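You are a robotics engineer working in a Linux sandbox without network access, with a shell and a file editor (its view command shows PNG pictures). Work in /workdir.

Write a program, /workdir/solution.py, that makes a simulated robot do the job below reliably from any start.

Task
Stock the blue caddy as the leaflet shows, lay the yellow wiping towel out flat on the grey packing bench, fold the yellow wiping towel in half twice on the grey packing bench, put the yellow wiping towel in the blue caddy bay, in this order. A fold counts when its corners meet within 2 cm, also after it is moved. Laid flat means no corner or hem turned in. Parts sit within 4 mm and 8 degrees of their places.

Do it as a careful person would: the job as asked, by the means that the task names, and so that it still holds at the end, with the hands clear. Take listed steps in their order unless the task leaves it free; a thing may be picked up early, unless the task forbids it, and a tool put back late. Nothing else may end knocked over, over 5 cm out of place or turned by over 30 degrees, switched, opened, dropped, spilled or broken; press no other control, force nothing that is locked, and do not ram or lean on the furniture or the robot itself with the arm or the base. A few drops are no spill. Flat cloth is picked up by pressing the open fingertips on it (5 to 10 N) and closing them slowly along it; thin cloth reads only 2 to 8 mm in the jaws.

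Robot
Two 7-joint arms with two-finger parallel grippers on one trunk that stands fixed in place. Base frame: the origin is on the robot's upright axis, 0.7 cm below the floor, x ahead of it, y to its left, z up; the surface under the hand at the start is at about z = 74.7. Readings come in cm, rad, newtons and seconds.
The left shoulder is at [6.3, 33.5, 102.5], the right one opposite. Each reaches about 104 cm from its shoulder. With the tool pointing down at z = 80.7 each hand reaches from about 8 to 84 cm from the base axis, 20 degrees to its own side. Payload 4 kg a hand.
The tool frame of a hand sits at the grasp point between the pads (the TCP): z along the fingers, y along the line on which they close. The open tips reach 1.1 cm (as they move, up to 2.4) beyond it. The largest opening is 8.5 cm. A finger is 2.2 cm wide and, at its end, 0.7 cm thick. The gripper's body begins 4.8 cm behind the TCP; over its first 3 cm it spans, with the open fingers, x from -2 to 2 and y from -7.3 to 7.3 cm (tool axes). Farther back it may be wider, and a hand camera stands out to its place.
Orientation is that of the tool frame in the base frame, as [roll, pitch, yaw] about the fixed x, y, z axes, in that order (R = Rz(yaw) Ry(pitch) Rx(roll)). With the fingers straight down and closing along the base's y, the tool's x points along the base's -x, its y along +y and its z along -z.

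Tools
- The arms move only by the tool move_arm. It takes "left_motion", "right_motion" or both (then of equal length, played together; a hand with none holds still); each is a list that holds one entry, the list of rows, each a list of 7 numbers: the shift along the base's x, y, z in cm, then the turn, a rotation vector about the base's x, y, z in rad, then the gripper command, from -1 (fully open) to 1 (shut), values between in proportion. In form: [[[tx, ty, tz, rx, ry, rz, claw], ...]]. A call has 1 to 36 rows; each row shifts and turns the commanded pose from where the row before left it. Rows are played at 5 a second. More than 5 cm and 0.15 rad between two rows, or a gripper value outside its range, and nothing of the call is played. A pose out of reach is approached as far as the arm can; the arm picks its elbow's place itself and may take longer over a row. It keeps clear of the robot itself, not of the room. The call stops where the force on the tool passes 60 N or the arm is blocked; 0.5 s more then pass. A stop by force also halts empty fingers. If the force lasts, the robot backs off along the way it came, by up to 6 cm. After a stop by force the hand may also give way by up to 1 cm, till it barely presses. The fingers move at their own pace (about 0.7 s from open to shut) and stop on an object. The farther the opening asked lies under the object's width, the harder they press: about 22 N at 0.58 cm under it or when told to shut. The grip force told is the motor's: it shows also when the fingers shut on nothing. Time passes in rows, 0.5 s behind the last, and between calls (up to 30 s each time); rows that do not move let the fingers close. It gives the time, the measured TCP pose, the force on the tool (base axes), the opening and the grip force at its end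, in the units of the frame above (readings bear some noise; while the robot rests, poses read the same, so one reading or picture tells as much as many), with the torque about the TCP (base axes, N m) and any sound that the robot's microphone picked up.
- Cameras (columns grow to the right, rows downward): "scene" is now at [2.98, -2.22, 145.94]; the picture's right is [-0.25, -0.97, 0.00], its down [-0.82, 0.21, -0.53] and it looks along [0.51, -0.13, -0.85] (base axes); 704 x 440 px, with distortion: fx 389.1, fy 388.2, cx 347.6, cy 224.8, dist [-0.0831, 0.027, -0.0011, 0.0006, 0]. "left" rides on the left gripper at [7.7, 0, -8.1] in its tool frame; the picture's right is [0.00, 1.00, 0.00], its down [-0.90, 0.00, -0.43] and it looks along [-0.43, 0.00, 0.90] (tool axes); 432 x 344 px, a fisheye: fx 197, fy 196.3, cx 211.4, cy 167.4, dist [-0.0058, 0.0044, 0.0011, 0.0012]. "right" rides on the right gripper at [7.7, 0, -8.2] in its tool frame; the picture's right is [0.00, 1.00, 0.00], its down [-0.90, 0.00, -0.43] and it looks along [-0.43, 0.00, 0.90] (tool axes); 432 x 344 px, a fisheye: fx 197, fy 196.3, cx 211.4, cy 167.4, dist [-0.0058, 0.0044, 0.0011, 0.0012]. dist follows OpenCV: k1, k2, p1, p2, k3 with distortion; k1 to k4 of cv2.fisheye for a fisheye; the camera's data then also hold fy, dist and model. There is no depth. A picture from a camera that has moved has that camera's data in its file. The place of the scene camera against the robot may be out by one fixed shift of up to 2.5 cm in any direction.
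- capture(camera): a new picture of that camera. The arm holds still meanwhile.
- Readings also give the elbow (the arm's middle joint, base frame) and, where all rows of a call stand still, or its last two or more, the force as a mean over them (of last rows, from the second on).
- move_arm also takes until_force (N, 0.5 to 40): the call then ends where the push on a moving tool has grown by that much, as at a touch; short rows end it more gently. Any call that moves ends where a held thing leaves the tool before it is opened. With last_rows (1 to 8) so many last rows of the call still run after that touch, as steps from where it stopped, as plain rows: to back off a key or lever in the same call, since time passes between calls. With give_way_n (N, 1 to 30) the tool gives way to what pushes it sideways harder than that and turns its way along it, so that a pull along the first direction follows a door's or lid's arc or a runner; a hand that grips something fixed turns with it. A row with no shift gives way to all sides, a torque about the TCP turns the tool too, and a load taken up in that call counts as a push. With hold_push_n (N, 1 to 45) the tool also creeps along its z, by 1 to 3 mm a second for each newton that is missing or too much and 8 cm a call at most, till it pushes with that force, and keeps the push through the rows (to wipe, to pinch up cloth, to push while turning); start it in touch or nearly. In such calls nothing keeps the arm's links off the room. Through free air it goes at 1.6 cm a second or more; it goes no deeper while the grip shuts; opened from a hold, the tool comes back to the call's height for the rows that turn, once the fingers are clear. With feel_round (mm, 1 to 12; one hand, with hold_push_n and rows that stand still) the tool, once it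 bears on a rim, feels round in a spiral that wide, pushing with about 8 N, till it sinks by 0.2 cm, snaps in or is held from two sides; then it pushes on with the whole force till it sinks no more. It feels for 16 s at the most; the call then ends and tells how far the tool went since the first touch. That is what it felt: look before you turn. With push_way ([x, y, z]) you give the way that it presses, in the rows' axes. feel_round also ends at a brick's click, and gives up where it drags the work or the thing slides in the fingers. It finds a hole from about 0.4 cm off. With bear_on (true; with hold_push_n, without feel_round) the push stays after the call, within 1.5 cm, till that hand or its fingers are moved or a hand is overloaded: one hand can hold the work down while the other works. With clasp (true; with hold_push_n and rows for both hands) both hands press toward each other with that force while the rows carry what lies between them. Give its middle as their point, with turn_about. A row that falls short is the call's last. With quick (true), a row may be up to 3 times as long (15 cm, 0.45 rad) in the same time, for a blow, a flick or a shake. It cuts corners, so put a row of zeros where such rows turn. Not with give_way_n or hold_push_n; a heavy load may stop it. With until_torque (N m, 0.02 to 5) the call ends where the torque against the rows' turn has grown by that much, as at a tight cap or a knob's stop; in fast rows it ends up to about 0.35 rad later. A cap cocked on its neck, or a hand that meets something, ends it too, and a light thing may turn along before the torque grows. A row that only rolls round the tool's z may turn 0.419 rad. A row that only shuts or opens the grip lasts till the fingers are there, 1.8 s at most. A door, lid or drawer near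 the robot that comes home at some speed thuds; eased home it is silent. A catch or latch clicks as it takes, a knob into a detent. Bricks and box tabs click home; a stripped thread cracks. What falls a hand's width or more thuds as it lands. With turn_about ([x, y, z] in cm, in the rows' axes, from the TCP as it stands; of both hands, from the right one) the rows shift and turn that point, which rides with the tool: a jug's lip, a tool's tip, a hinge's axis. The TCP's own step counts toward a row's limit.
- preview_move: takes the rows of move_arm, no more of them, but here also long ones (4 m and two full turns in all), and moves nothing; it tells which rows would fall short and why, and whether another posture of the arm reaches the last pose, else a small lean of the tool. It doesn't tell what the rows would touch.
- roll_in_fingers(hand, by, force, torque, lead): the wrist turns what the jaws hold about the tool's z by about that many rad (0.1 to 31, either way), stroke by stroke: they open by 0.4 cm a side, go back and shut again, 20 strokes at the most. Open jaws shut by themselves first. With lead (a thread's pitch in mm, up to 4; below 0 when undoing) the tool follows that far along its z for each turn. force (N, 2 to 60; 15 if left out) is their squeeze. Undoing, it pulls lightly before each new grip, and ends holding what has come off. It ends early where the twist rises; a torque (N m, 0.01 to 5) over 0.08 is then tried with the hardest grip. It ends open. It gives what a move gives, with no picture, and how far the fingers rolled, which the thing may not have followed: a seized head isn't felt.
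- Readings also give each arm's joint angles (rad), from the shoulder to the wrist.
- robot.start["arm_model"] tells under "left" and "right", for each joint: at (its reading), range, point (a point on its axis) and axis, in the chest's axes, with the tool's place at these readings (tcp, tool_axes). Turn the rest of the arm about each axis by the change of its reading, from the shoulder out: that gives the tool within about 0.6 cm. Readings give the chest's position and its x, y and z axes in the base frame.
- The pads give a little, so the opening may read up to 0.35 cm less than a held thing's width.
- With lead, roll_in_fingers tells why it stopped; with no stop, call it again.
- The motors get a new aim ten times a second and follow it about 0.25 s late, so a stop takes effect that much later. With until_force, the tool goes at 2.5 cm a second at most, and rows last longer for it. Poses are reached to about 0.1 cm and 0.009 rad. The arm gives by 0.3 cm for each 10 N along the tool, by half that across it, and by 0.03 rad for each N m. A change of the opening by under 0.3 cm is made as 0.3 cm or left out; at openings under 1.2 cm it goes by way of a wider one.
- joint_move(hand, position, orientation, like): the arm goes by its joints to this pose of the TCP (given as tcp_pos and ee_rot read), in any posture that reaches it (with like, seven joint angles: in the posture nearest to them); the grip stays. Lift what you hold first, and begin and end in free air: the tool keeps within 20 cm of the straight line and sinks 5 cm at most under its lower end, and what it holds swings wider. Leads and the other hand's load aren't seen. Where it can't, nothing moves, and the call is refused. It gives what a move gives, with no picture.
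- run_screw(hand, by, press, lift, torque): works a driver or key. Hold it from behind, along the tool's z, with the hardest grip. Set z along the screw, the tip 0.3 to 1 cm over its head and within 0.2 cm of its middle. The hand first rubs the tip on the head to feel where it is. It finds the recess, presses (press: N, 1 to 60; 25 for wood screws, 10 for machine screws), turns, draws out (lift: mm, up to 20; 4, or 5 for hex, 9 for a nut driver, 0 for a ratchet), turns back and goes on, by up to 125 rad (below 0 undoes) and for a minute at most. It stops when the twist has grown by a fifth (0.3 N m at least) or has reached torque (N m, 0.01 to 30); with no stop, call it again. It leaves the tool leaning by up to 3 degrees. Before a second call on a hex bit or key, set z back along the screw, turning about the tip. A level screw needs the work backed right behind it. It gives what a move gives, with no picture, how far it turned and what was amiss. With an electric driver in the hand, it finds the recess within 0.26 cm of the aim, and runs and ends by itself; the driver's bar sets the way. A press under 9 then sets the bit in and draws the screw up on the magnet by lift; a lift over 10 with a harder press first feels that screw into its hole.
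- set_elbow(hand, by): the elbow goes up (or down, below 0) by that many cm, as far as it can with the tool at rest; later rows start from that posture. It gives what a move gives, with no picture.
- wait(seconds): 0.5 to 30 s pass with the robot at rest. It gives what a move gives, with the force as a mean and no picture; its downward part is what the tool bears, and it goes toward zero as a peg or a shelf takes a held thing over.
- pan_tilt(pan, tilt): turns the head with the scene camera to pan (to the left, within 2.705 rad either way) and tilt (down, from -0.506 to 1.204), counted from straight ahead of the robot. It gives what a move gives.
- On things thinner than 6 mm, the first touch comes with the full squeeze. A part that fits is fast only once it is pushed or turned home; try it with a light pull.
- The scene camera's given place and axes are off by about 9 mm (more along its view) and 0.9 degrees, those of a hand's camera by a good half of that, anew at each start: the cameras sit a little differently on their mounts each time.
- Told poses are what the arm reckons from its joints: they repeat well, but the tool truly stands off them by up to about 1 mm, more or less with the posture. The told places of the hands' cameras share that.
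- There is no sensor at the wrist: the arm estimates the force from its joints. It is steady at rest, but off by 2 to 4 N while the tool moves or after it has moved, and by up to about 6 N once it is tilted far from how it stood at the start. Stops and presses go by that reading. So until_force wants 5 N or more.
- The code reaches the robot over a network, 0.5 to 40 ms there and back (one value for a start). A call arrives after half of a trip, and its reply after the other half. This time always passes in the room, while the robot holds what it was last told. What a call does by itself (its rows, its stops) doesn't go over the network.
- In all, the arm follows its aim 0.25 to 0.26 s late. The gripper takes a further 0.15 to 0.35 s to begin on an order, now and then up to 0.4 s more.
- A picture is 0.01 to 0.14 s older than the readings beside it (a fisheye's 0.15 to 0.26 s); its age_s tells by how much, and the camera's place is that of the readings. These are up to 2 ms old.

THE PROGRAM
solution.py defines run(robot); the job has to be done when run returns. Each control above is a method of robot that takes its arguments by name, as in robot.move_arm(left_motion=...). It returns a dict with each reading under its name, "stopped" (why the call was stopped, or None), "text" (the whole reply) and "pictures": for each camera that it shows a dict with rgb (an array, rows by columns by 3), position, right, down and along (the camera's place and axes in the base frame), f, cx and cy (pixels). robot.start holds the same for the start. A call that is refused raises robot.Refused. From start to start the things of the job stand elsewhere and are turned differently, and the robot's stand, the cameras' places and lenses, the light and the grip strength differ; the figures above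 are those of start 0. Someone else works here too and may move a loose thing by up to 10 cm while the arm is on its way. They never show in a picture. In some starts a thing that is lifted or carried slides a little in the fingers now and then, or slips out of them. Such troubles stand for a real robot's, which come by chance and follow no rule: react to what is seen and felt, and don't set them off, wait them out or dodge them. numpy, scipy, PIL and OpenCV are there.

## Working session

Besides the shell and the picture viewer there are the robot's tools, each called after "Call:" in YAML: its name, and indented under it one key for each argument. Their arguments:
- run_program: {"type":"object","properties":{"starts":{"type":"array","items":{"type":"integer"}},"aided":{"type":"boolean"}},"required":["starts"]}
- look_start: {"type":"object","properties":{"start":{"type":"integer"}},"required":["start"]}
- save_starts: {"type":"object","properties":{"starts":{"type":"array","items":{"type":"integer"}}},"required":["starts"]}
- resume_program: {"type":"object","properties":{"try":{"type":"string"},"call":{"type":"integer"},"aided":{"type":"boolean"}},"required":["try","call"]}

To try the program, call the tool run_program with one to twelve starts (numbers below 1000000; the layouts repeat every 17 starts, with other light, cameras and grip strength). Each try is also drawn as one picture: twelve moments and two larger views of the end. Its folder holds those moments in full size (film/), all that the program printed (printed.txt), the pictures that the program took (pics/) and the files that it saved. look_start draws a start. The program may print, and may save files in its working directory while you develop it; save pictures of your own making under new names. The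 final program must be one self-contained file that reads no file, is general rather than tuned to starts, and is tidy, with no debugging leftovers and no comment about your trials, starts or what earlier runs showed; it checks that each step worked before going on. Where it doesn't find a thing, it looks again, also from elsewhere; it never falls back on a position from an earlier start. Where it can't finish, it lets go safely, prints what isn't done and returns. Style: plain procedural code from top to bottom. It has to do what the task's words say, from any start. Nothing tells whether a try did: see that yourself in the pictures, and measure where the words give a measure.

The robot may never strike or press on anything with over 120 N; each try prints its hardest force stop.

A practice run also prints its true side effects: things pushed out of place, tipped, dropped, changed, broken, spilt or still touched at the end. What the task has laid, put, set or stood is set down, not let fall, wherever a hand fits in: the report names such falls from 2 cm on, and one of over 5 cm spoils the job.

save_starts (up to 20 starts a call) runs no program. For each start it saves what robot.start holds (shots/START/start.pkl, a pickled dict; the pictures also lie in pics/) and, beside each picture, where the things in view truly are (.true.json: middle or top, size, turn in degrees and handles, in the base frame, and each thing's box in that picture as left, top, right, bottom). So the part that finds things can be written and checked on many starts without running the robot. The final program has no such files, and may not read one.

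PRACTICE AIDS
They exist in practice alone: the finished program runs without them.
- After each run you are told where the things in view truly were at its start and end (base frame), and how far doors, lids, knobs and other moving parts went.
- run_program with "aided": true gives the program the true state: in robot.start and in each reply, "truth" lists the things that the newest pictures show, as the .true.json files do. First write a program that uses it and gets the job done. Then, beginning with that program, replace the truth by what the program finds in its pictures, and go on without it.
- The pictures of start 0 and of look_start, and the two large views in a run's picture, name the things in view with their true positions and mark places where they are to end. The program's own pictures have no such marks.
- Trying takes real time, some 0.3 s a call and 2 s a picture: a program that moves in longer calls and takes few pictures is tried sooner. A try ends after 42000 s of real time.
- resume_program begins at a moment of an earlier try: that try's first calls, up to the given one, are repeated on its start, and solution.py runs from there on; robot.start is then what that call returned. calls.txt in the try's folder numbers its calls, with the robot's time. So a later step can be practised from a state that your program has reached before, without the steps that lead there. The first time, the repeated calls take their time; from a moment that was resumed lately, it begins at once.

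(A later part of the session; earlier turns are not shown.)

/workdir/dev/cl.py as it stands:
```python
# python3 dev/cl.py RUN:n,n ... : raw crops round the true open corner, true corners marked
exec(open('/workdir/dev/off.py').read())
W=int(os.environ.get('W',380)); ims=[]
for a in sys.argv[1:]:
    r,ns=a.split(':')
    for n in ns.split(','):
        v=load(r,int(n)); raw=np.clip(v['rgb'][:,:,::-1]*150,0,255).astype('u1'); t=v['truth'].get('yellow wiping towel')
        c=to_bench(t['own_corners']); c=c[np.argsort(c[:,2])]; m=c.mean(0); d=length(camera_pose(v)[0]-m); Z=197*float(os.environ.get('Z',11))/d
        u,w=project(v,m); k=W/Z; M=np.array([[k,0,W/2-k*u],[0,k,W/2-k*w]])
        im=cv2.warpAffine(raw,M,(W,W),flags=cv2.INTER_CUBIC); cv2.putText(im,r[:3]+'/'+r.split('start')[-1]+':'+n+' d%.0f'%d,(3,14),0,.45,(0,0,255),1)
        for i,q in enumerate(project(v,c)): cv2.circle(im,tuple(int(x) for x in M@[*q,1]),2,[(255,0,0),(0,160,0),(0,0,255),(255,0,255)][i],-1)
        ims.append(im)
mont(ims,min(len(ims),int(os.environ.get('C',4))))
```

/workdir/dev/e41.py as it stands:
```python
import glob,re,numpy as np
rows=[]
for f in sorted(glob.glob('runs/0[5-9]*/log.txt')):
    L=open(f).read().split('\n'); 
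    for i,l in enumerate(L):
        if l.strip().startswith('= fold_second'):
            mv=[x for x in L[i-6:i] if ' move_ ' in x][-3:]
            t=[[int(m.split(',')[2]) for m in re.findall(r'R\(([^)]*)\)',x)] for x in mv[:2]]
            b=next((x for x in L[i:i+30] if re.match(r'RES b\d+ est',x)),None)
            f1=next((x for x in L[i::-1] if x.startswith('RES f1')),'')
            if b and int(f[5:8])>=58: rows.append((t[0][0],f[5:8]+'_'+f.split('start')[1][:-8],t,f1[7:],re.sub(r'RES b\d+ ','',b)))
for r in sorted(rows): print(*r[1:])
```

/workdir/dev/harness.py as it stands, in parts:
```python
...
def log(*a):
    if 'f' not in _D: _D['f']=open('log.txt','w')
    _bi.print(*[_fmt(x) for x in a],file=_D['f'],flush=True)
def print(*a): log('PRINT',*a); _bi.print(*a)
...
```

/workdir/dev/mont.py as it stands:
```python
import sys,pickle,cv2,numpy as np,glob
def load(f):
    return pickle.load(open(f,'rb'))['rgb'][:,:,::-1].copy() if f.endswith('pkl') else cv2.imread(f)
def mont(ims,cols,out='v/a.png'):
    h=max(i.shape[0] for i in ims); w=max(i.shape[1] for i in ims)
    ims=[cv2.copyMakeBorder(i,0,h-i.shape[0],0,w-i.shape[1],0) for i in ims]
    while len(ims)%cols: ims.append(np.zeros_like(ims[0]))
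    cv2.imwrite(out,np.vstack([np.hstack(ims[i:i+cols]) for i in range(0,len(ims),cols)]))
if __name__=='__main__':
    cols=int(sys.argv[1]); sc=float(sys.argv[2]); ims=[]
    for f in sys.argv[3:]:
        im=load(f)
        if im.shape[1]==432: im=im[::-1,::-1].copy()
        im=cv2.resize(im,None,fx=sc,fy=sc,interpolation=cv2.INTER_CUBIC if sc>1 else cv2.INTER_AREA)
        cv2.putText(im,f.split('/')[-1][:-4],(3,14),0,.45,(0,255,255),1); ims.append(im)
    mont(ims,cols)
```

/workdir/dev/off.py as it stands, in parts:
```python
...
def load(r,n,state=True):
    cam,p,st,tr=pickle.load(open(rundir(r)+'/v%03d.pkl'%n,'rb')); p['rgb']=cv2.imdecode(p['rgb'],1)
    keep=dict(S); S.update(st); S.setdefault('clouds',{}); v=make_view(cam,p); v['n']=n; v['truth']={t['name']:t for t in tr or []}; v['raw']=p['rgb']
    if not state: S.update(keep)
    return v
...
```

```bash
cd /workdir && grep -A8 "#239 " runs/072_start171/log.txt | cut -c1-200; sed -n 239,246p runs/072_start171/calls.txt | cut -c1-300; ls runs/072_start171/film; grep "#24[01] pic" runs/072_start171/log.txt; cat > dev/rv.py <<'E'
exec(open('/workdir/dev/off.py').read())
ims=[]
for a in sys.argv[1:]:
    r,n,*box=a.split(':'); v=load(r,int(n)); raw=np.clip(v['rgb'][:,:,::-1]*150,0,255).astype('u1')
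    if box: x0,y0,x1,y1=map(int,box[0].split(',')); raw=raw[y0:y1,x0:x1]
    k=int(os.environ.get('H',460))/raw.shape[0]; ims.append(cv2.resize(raw,None,fx=k,fy=k,interpolation=cv2.INTER_CUBIC))
mont(ims,min(int(os.environ.get('C',3)),len(ims)))
E
```

```text
#239 move_ t417 l [ 7.33 -2.82 13.54] R(45,8,0) F [-1 0 0] w 2.56 q3 -0.33 ey 9.61 
#240 pic 77 left
#241 pic 78 scene
= caddy True [ 0.04 -0.01 -0. ]
HOLD brush True dfoot [0.21 0.21 0.9 ] dax [0. 0.] Terr [-1.17 0.26 -2.77] 16 w 2.56 pic 77
#242 move_ t418 l [ 8.02 -3.06 13.12] R(45,9,-0) F [ 3 4 31] w 2.63 q3 -0.33 ey 9.24 
!! TROUBLE in insert a hand fell short
!! TROUBLE in transfer a hand fell short
PRINT brush: a hand fell short; looking again
239 416.9 s move_arm
240 416.9 s capture
241 417.0 s capture
242 418.2 s move_arm
243 419.8 s move_arm
244 422.6 s move_arm
245 423.9 s move_arm
246 425.0 s move_arm
00_0s.png
01_41s.png
02_66s.png
03_112s.png
04_145s.png
05_193s.png
06_217s.png
07_277s.png
08_381s.png
09_417s.png
10_511s.png
11_606s.png
#240 pic 77 left
#241 pic 78 scene
```

```bash
cd /workdir && python3 dev/rv.py 072_start171:77:80,90,340,344 072_start171:78:220,100,460,320
```

```text
(no output)
```

View /workdir/v/a.png

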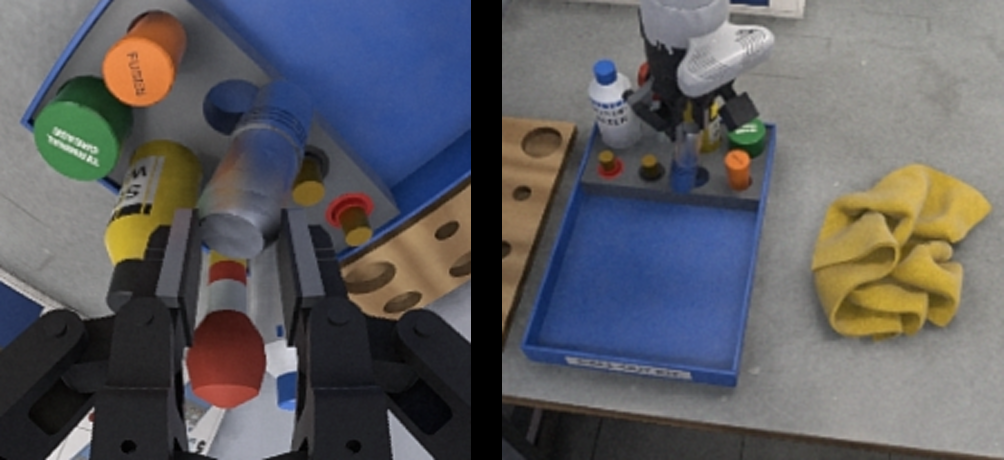

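```bash
cd /workdir && python3 dev/e41.py | grep ^072 | tr -d '[],' | cut -c1-130; Z=15 W=400 C=3 python3 dev/cl.py 072_start175:91,90,95 072_start173:89,88 072_start177:133
```

```text
072_169 0 0 0 0 far (0.1 1.2) near (0.1 0.5) est1.5 x(0.0 0.3 -1.0) y(1.3 1.1 1.1) z(2.0) GAP 1.5
072_170 0 0 0 0 far (0.3 0.5) near (0.4 0.4) est4.9 x(0.4 0.9 -6.9) y(0.4 0.6 -0.3) z(3.5) GAP 7.8
072_170 0 0 2 0 far (1.0 0.3) near (0.7 1.0) est1.7 x(0.9 0.6 -0.8) y(0.4 0.7 0.1) z(3.4) GAP 1.7
072_172 0 0 2 0 far (0.4 0.6) near (0.3 0.5) est1.1 x(0.3 0.9 -0.1) y(0.7 1.6 1.4) z(2.1) GAP 1.8
072_173 0 0 2 0 far (0.6 0.4) near (0.5 0.5) est1.6 x(0.5 0.7 -1.2) y(0.4 1.2 0.6) z(3.5) GAP 1.9
072_174 0 0 2 0 far (0.3 0.6) near (0.3 0.6) est2.7 x(0.5 0.7 -1.0) y(0.7 0.8 0.1) z(3.6) GAP 1.8
072_175 0 9 2 27 far (0.3 0.5) near (0.5 0.8) est0.7 x(0.4 0.9 -1.6) y(0.6 0.3 -1.0) z(4.0) GAP 2.8
072_176 0 0 0 -5 far (0.3 0.6) near (0.3 0.3) est1.7 x(0.3 1.0 -0.4) y(0.6 0.9 0.7) z(2.1) GAP 1.5
072_177 0 0 0 0 far (0.4 0.6) near (0.5 0.5) est2.2 x(0.3 1.0 -1.0) y(0.6 1.0 0.1) z(3.1) GAP 2.1
072_177 0 0 0 0 far (0.8 1.0) near (0.6 0.6) est2.7 x(0.7 1.2 -1.4) y(1.1 1.2 0.0) z(3.9) GAP 2.9
072_115 26 0 44 0 far (0.6 0.3) near (0.7 0.7) est1.5 x(0.6 1.8 0.2) y(0.3 0.5 -0.1) z(2.0) GAP 1.9
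072_115 28 0 46 0 far (0.6 0.9) near (0.7 0.9) est2.2 x(0.6 1.3 -0.4) y(0.9 1.5 0.1) z(2.1) GAP 2.2
072_166 28 0 45 0 far (1.0 0.5) near (0.8 1.4) est1.9 x(1.0 1.8 0.0) y(0.5 0.7 0.0) z(2.1) GAP 1.9
072_166 29 0 47 0 far (0.5 1.2) near (0.6 0.9) est2.4 x(0.5 5.9 3.8) y(1.2 -4.9 -6.6) z(1.0) GAP 8.4
```

View /workdir/v/a.png

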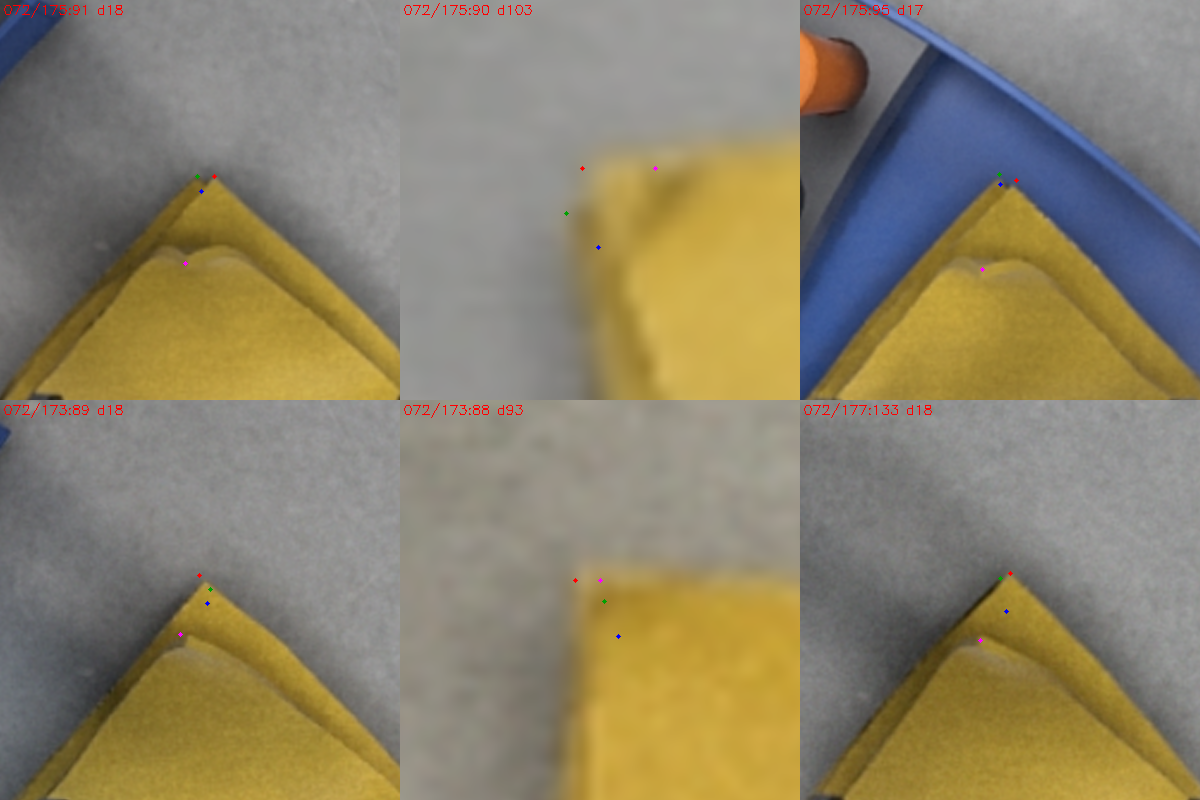

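```bash
cd /workdir && cat > dev/e44.py <<'E'
import glob,re,numpy as np,sys
rows=[]
num=lambda s:np.array(list(map(float,re.findall(r'-?\d+\.\d+',s))))
for f in sorted(glob.glob('runs/0[5-9]*/log.txt')):
    if int(f[5:8])<int(sys.argv[1]): continue
    L=open(f).read().split('\n'); 
    for i,l in enumerate(L):
        if l.strip().startswith('= fold_second'):
            b=next((x for x in L[i:i+30] if re.match(r'RES b\d+ est',x)),None)
            tw=[x for x in L[i::-1] if x.startswith('TW see')]
            if not b or len(tw)<2: continue
            now=num(next(x for x in L[i:] if x.startswith('TW see')))[:12].reshape(4,3); k=now[:,2].argmax()
            once,flat=[num(x)[:12].reshape(4,3) for x in tw[:2]]
            up=np.argsort(np.abs(once[:,0]-once[k,0])+(np.arange(4)==k)*99)[0]
            p=[x for x in L[i::-1] if x.startswith('RES pinch')]
            rows.append((num(b)[7],f[5:8]+'_'+f.split('start')[1][:-8],'flat %s%s %.1f'%('NF'[int(flat[k,0]>0)],'RL'[int(flat[k,1]>-29)],flat[k,2]),'once %.1f %.1f'%(once[k,2],once[up,2]),'dx %.1f'%(once[up,0]-once[k,0]),'w',*num(p[0])))
for r in sorted(rows): print(*r)
E
python3 dev/e44.py 58
```

```text
1.0 072_166 flat NR 0.4 once 0.6 1.1 dx 0.6 w 1.29 0.84
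1.7 069_149 flat NL 0.2 once 0.6 0.2 dx -0.9 w 0.75 0.88
2.0 060_119 flat NR 0.6 once 0.3 1.2 dx 0.3 w 1.07 0.84
2.0 061_128 flat NR 0.3 once 0.3 1.1 dx 0.3 w 0.88 0.91
2.0 063_141 flat NR 0.4 once 0.4 1.2 dx 0.0 w 0.96 0.84
2.0 069_149 flat NR 0.5 once 0.2 0.8 dx 0.7 w 0.88 0.96
2.0 072_115 flat NR 0.3 once 0.5 1.6 dx 0.7 w 1.16 1.04
2.0 072_169 flat NR 0.3 once 0.3 1.3 dx 0.1 w 1.11 1.19
2.1 060_116 flat NR 0.4 once 0.4 1.6 dx 0.3 w 1.08 0.92
2.1 060_117 flat NR 0.4 once 0.6 1.6 dx 0.1 w 1.11 1.05
2.1 060_127 flat NR 0.3 once 0.3 1.3 dx 0.3 w 1.33 1.08
2.1 061_130 flat NR 0.5 once 0.3 1.2 dx 0.6 w 1.33 1.29
2.1 061_132 flat NR 0.3 once 0.3 0.9 dx 0.4 w 1.04 1.19
2.1 061_133 flat NR 0.3 once 0.5 0.9 dx 0.3 w 0.99 1.11
2.1 063_141 flat NR 0.4 once 0.6 0.9 dx 0.7 w 1.08 0.84
2.1 063_144 flat NR 0.7 once 0.3 0.8 dx 0.3 w 1.37 1.4
2.1 068_165 flat NR 0.4 once 0.4 0.9 dx 0.4 w 0.84 0.8
2.1 068_167 flat NR 0.3 once 0.3 0.8 dx 0.2 w 0.87 0.84
2.1 069_64 flat NR 0.3 once 0.3 0.5 dx 1.0 w 0.8 1.11
2.1 072_115 flat NR 0.4 once 0.3 0.6 dx 0.7 w 0.83 0.88
2.1 072_166 flat NR 0.4 once 0.6 0.9 dx 0.8 w 0.91 1.29
2.1 072_172 flat NR 0.3 once 0.3 0.9 dx 0.3 w 1.13 0.87
2.1 072_176 flat NR 0.5 once 0.4 0.9 dx 0.3 w 1.01 1.08
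2.2 058_104 flat NR 0.5 once 0.5 1.0 dx 0.4 w 0.93 0.88
2.2 058_112 flat NR 0.4 once 0.4 1.0 dx 0.1 w 1.01 1.25
2.2 060_125 flat NR 0.7 once 0.3 0.9 dx 0.3 w 1.19 1.05
2.2 063_138 flat NR 0.4 once 0.4 1.1 dx 0.8 w 0.81 0.81
2.2 063_140 flat NR 0.4 once 0.3 0.8 dx 0.1 w 0.96 0.93
2.2 063_142 flat NR 0.6 once 0.3 0.8 dx 0.1 w 1.04 0.95
2.2 063_147 flat NR 0.4 once 0.4 1.1 dx 0.6 w 1.29 0.87
2.2 063_148 flat NR 0.6 once 0.4 1.2 dx 0.3 w 1.2 1.32
2.2 063_150 flat NR 0.8 once 0.4 0.9 dx 0.3 w 0.76 1.0
2.2 068_163 flat NR 0.5 once 0.3 0.8 dx 0.2 w 1.29 1.33
2.2 068_165 flat NR 0.4 once 0.9 1.2 dx 0.6 w 0.84 1.04
2.3 058_106 flat NR 0.5 once 0.3 0.9 dx 0.1 w 1.08 1.36
2.3 058_112 flat NR 0.4 once 0.4 1.0 dx 0.5 w 1.13 1.25
2.3 060_121 flat NR 0.9 once 0.4 0.8 dx 0.4 w 1.21 1.28
2.3 060_123 flat NR 0.6 once 0.4 0.9 dx 0.3 w 0.85 1.07
2.3 060_126 flat NR 0.5 once 0.3 1.0 dx 0.5 w 1.36 0.96
2.3 061_129 flat NR 1.1 once 0.2 0.8 dx 0.3 w 1.2 0.96
2.3 063_146 flat NR 0.6 once 0.4 1.4 dx 0.2 w 1.08 1.2
2.3 068_164 flat NR 0.4 once 0.4 0.8 dx 0.3 w 1.19 0.96
2.3 068_168 flat NR 0.8 once 0.5 1.1 dx 0.6 w 0.97 0.92
2.3 069_47 flat NR 1.0 once 0.4 1.2 dx 0.4 w 1.25 0.84
2.5 060_117 flat NR 0.4 once 0.4 0.8 dx 0.4 w 1.41 0.87
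2.5 061_135 flat NR 0.5 once 0.5 0.7 dx 1.1 w 0.8 0.76
2.7 061_136 flat NR 0.4 once 0.2 0.5 dx 0.7 w 0.87 0.64
2.8 061_137 flat NR 0.3 once 0.3 0.8 dx 1.4 w 0.77 0.77
2.9 060_122 flat NR 0.4 once 0.4 1.4 dx 0.7 w 1.01 0.9
2.9 061_139 flat NR 0.4 once 0.4 1.2 dx 0.8 w 0.82 0.86
2.9 063_146 flat NR 0.4 once 0.4 0.8 dx 0.8 w 0.96 0.88
3.0 060_118 flat NR 0.4 once 0.4 1.0 dx 0.7 w 0.92 0.88
3.1 063_146 flat NR 0.7 once 0.4 1.2 dx 0.7 w 1.08 1.04
3.1 072_177 flat NR 0.4 once 0.4 0.9 dx 0.5 w 0.93 0.87
3.4 069_30 flat NR 0.4 once 0.6 1.5 dx 0.4 w 1.24 1.12
3.4 072_170 flat NR 0.6 once 0.3 0.6 dx 0.7 w 1.16 1.04
3.5 072_170 flat NR 0.3 once 0.3 0.7 dx 0.4 w 1.21 1.16
3.5 072_173 flat NR 0.3 once 0.3 1.0 dx 0.5 w 1.2 1.04
3.6 061_134 flat NR 0.6 once 0.3 0.9 dx 0.7 w 0.86 0.79
3.6 063_144 flat NR 0.9 once 0.3 0.9 dx 0.4 w 1.04 1.15
3.6 069_47 flat NR 0.4 once 0.7 1.1 dx 0.3 w 1.16 0.93
3.6 072_174 flat NR 0.5 once 0.5 0.9 dx 0.3 w 0.96 0.84
3.7 060_118 flat NR 0.8 once 0.4 0.9 dx 0.2 w 0.97 1.12
3.7 061_135 flat NR 0.5 once 0.5 1.6 dx 0.7 w 0.97 0.84
3.8 063_143 flat NR 1.3 once 0.4 1.9 dx 0.8 w 0.88 1.0
3.8 063_145 flat NR 0.3 once 0.4 1.0 dx 0.1 w 1.33 1.2
3.9 072_177 flat NR 0.7 once 0.3 1.2 dx 0.6 w 0.84 0.87
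4.0 072_175 flat NR 0.8 once 0.4 1.0 dx 0.5 w 0.96 0.87
4.9 061_133 flat NR 0.3 once 0.3 0.4 dx 1.0 w 0.99 0.99
```

```bash
cd /workdir
cat > dev/e45.py <<'E'
import glob,re,numpy as np,sys
rows=[]
num=lambda s:np.array(list(map(float,re.findall(r'-?\d+\.\d+',s))))
for f in sorted(glob.glob('runs/0[5-9]*/log.txt')):
    if int(f[5:8])<int(sys.argv[1]): continue
    L=open(f).read().split('\n'); 
    for i,l in enumerate(L):
        if l.strip().startswith('= fold_second'):
            b=next((x for x in L[i:i+30] if re.match(r'RES b\d+ est',x)),None)
            if not b: continue
            fl=lambda x:(lambda q:q[q.sum(1).argmax()])(num(x)[1:].reshape(4,2))
            pre=fl(next(x for x in L[i::-1] if x.startswith('QUAD'))); post=fl(next(x for x in L[i:] if x.startswith('QUAD')))
            b=num(b); env=np.maximum(0,[b[1:4].max(),b[4:7].max()])
            rows.append([*(post-pre),*env,np.hypot(b[1:4],b[4:7])[:2].max(),int(f[5:8]),int(f.split('start')[1][:-8])])
a=np.array(rows); a=a[a[:,4]<3.5]; d=a[:,2:4]-a[:,:2]; print(len(a),d.mean(0),d.std(0),a[:,2:4].std(0))
e=np.hypot(*(a[:,:2]+d.mean(0)).T)
for k in np.argsort(-np.maximum(e,a[:,4]))[:20]: print('est %.1f true %.1f'%(e[k],a[k,4]),a[k,5:].astype(int))
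E
python3 dev/e45.py 60; grep -n "def measure_frame" -A42 src/p4_room.py; grep -n "def fit_caddy\|def refit_caddy\|^def " src/p4_room.py | tr '\n' ' '; head -14 runs/072_start81/log.txt | cut -c1-120
```

```text
64 [-0.290625   0.6203125] [0.49771941 0.39811261] [0.43379852 0.36133636]
est 2.7 true 0.9 [70 30]
est 1.4 true 2.5 [ 69 149]
est 2.0 true 2.3 [69 64]
est 2.2 true 1.8 [ 72 172]
est 2.2 true 2.0 [69 30]
est 2.1 true 2.2 [ 69 149]
est 2.2 true 1.3 [ 63 144]
est 2.2 true 1.9 [ 72 115]
est 2.1 true 2.0 [ 72 115]
est 1.0 true 2.1 [ 61 136]
est 2.0 true 1.5 [ 63 141]
est 2.0 true 1.9 [ 72 166]
est 2.0 true 1.1 [ 68 163]
est 1.9 true 1.1 [69 47]
est 1.9 true 1.9 [ 63 148]
est 1.3 true 1.7 [ 63 146]
est 1.7 true 1.4 [ 72 173]
est 1.7 true 1.4 [69 47]
est 1.4 true 1.7 [ 72 177]
est 1.4 true 1.7 [ 63 146]
189:def measure_frame():
190-    """Look at the caddy from several sides; this fixes the bench frame and the left camera's mount."""
191-    glide({"left": [tip_pose("left", vec(-3, 0, 25.6), pose("left")[1])]})
192-    for yaw in (180, 165, 195, 150):
193-        views = tour([(-1, 0, 26, yaw, 0)]) or [look("left")]
194-        place, _ = match_plan(views, (0, 0), 15, 2.5, 0.4, np.radians(np.arange(-180, 180, 1.5)), caddy_plan)
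195-        shift_frame(vec(place[0], place[1], 0, place[2]))
196-        if calibrate(views, 1.0, 0.3, (6, 4, 3, 2)) > 0.55:
197-            break
198-    else:
199-        raise Trouble("the caddy's holes are not to be seen")
200-    for stop in ((4, 0, 15, 180, 12), (8, 0, 12, 180, -20), (8, -2, 12, 130, -10), (10, -1, 12, 90, -20),
201-                 (8, -3, 12, 90, 20), (9, -1, 12, 50, 0)):
202-        views += tour([stop])
203-        if calibrate(views, 1.0, 0.3, (6, 4, 3, 2)) < 0.55 or calibrate(views[-1:], 1e-4, 1e-4, (2,)) < 0.5:
204-            return False
205-    return calibrate(views, 0.5, 0.5, (2, 1.5)) > 0.55
206-
207-
208-def aim_head():
209-    """Turn the head to the caddy and the bench on its right, and fit its camera's place to the caddy."""
210-    way = to_base(vec(0, -16, 0)) - look("scene")["told_position"]
211-    command("pan_tilt", pan=float(heading(way)), tilt=float(min(np.arctan2(-way[2], length(way[:2])), 1.2)))
212-    command("wait", seconds=0.5)
213-    view = look("scene")
214-    place, _ = match_plan([view], S["caddy"], 8, 2.5, 0.3, [S["caddy"][2]], caddy_plan)
215-    S["mount"]["scene"][:3] += view["told_axes"] @ S["axes"] @ ((S["caddy"] - place) * [1, 1, 0])
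216-    return calibrate([view], 1e-4, 1.0, (5, 4, 3, 2, 1.5)) > 0.4
217-
218-
219-def bench_line(views, axis, places, span):
220-    """The first of the lines across an axis of the bench top that shows as an edge."""
221-    points = grid(places, np.linspace(*span, 40), [0.0])[:, :, 0]
222-    points = points[..., [axis, 1 - axis, 2]]
223-    total = count = 0
224-    for view in views:
225-        pixels, normals = project_edges(view, points, np.eye(3)[1 - axis])
226-        seen = in_sight(view, pixels) & unhidden(view, points.reshape(-1, 3)).reshape(pixels.shape[:2])
227-        total, count = total + (seen * edge_strength(view, pixels, normals)).sum(1), count + seen.sum(1)
228-    score = total / (count + 20)
229-    first = np.argmax(score >= 0.7 * score.max())
230-    return places[first + score[first:first + 8].argmax()]
231-
6:def own_axes(points, place): 11:def on_caddy(points, place=None): 16:def seat(name): 20:def beyond(*excesses): 25:def part_distance(points, name, foot, axis): 36:def loose_distance(points, without=None): 51:def room_distance(points, without=None): 61:def unhidden(view, points, without=None, first=0.5): 67:def match_plan(views, middle, half, height, cell, yaws, plan): 92:def caddy_plan(x, y): 102:def stand_plan(x, y): 107:def caddy_edges(view, place, cache): 126:def shift_frame(by): 131:def calibrate(views, frame_spread, mount_spread, reaches): 148:def park(hand): 157:def make_way(): 163:def tour(stops): 176:def find_caddy(): 189:def measure_frame(): 208:def aim_head(): 219:def bench_line(views, axis, places, span): 233:def measure_bench(views): 241:def refit_caddy(views): #1 pic 1 scene
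#2 joint t8 r [ 1.83 -44.15 34.02] R(-157,-0,0) F [0 1 1] w 8.53 q3 0.03 ey -55.60 
#3 move_ t11 l [-3.56 -0. 28.12] R(32,12,-7) F [-1 0 1] w 8.53 q3 -0.35 ey 1.43 
#4 move_ t16 l [-1.7 0.03 26.11] R(-180,-16,-1) F [0 0 1] w 8.53 q3 0.05 ey -2.13 
#5 pic 2 left
#6 move_ t21 l [-1.02 -0.4 25.94] R(-195,2,-9) F [0 0 0] w 8.53 q3 -0.26 ey -36.46 
#7 pic 3 left
#8 move_ t24 l [-1.03 -0.25 26.04] R(-165,-2,-7) F [0 1 0] w 8.53 q3 -0.18 ey -35.41 
#9 pic 4 left
#10 move_ t28 l [ 2.83 -0.06 15.01] R(-180,-18,0) F [2 1 0] w 8.53 q3 0.03 ey -0.38 
#11 pic 5 left
= measure_frame -> False [2.6s]
#12 move_ t29 l [ 3.02 -0.38 20.96] R(-180,-18,0) F [0 1 0] w 8.53 q3 0.03 ey -0.66 
#13 move_ t30 r [ 1.66 -41.53 34. ] R(-157,-0,0) F [-1 1 0] w 8.53 q3 0.03 ey -53.08 
```

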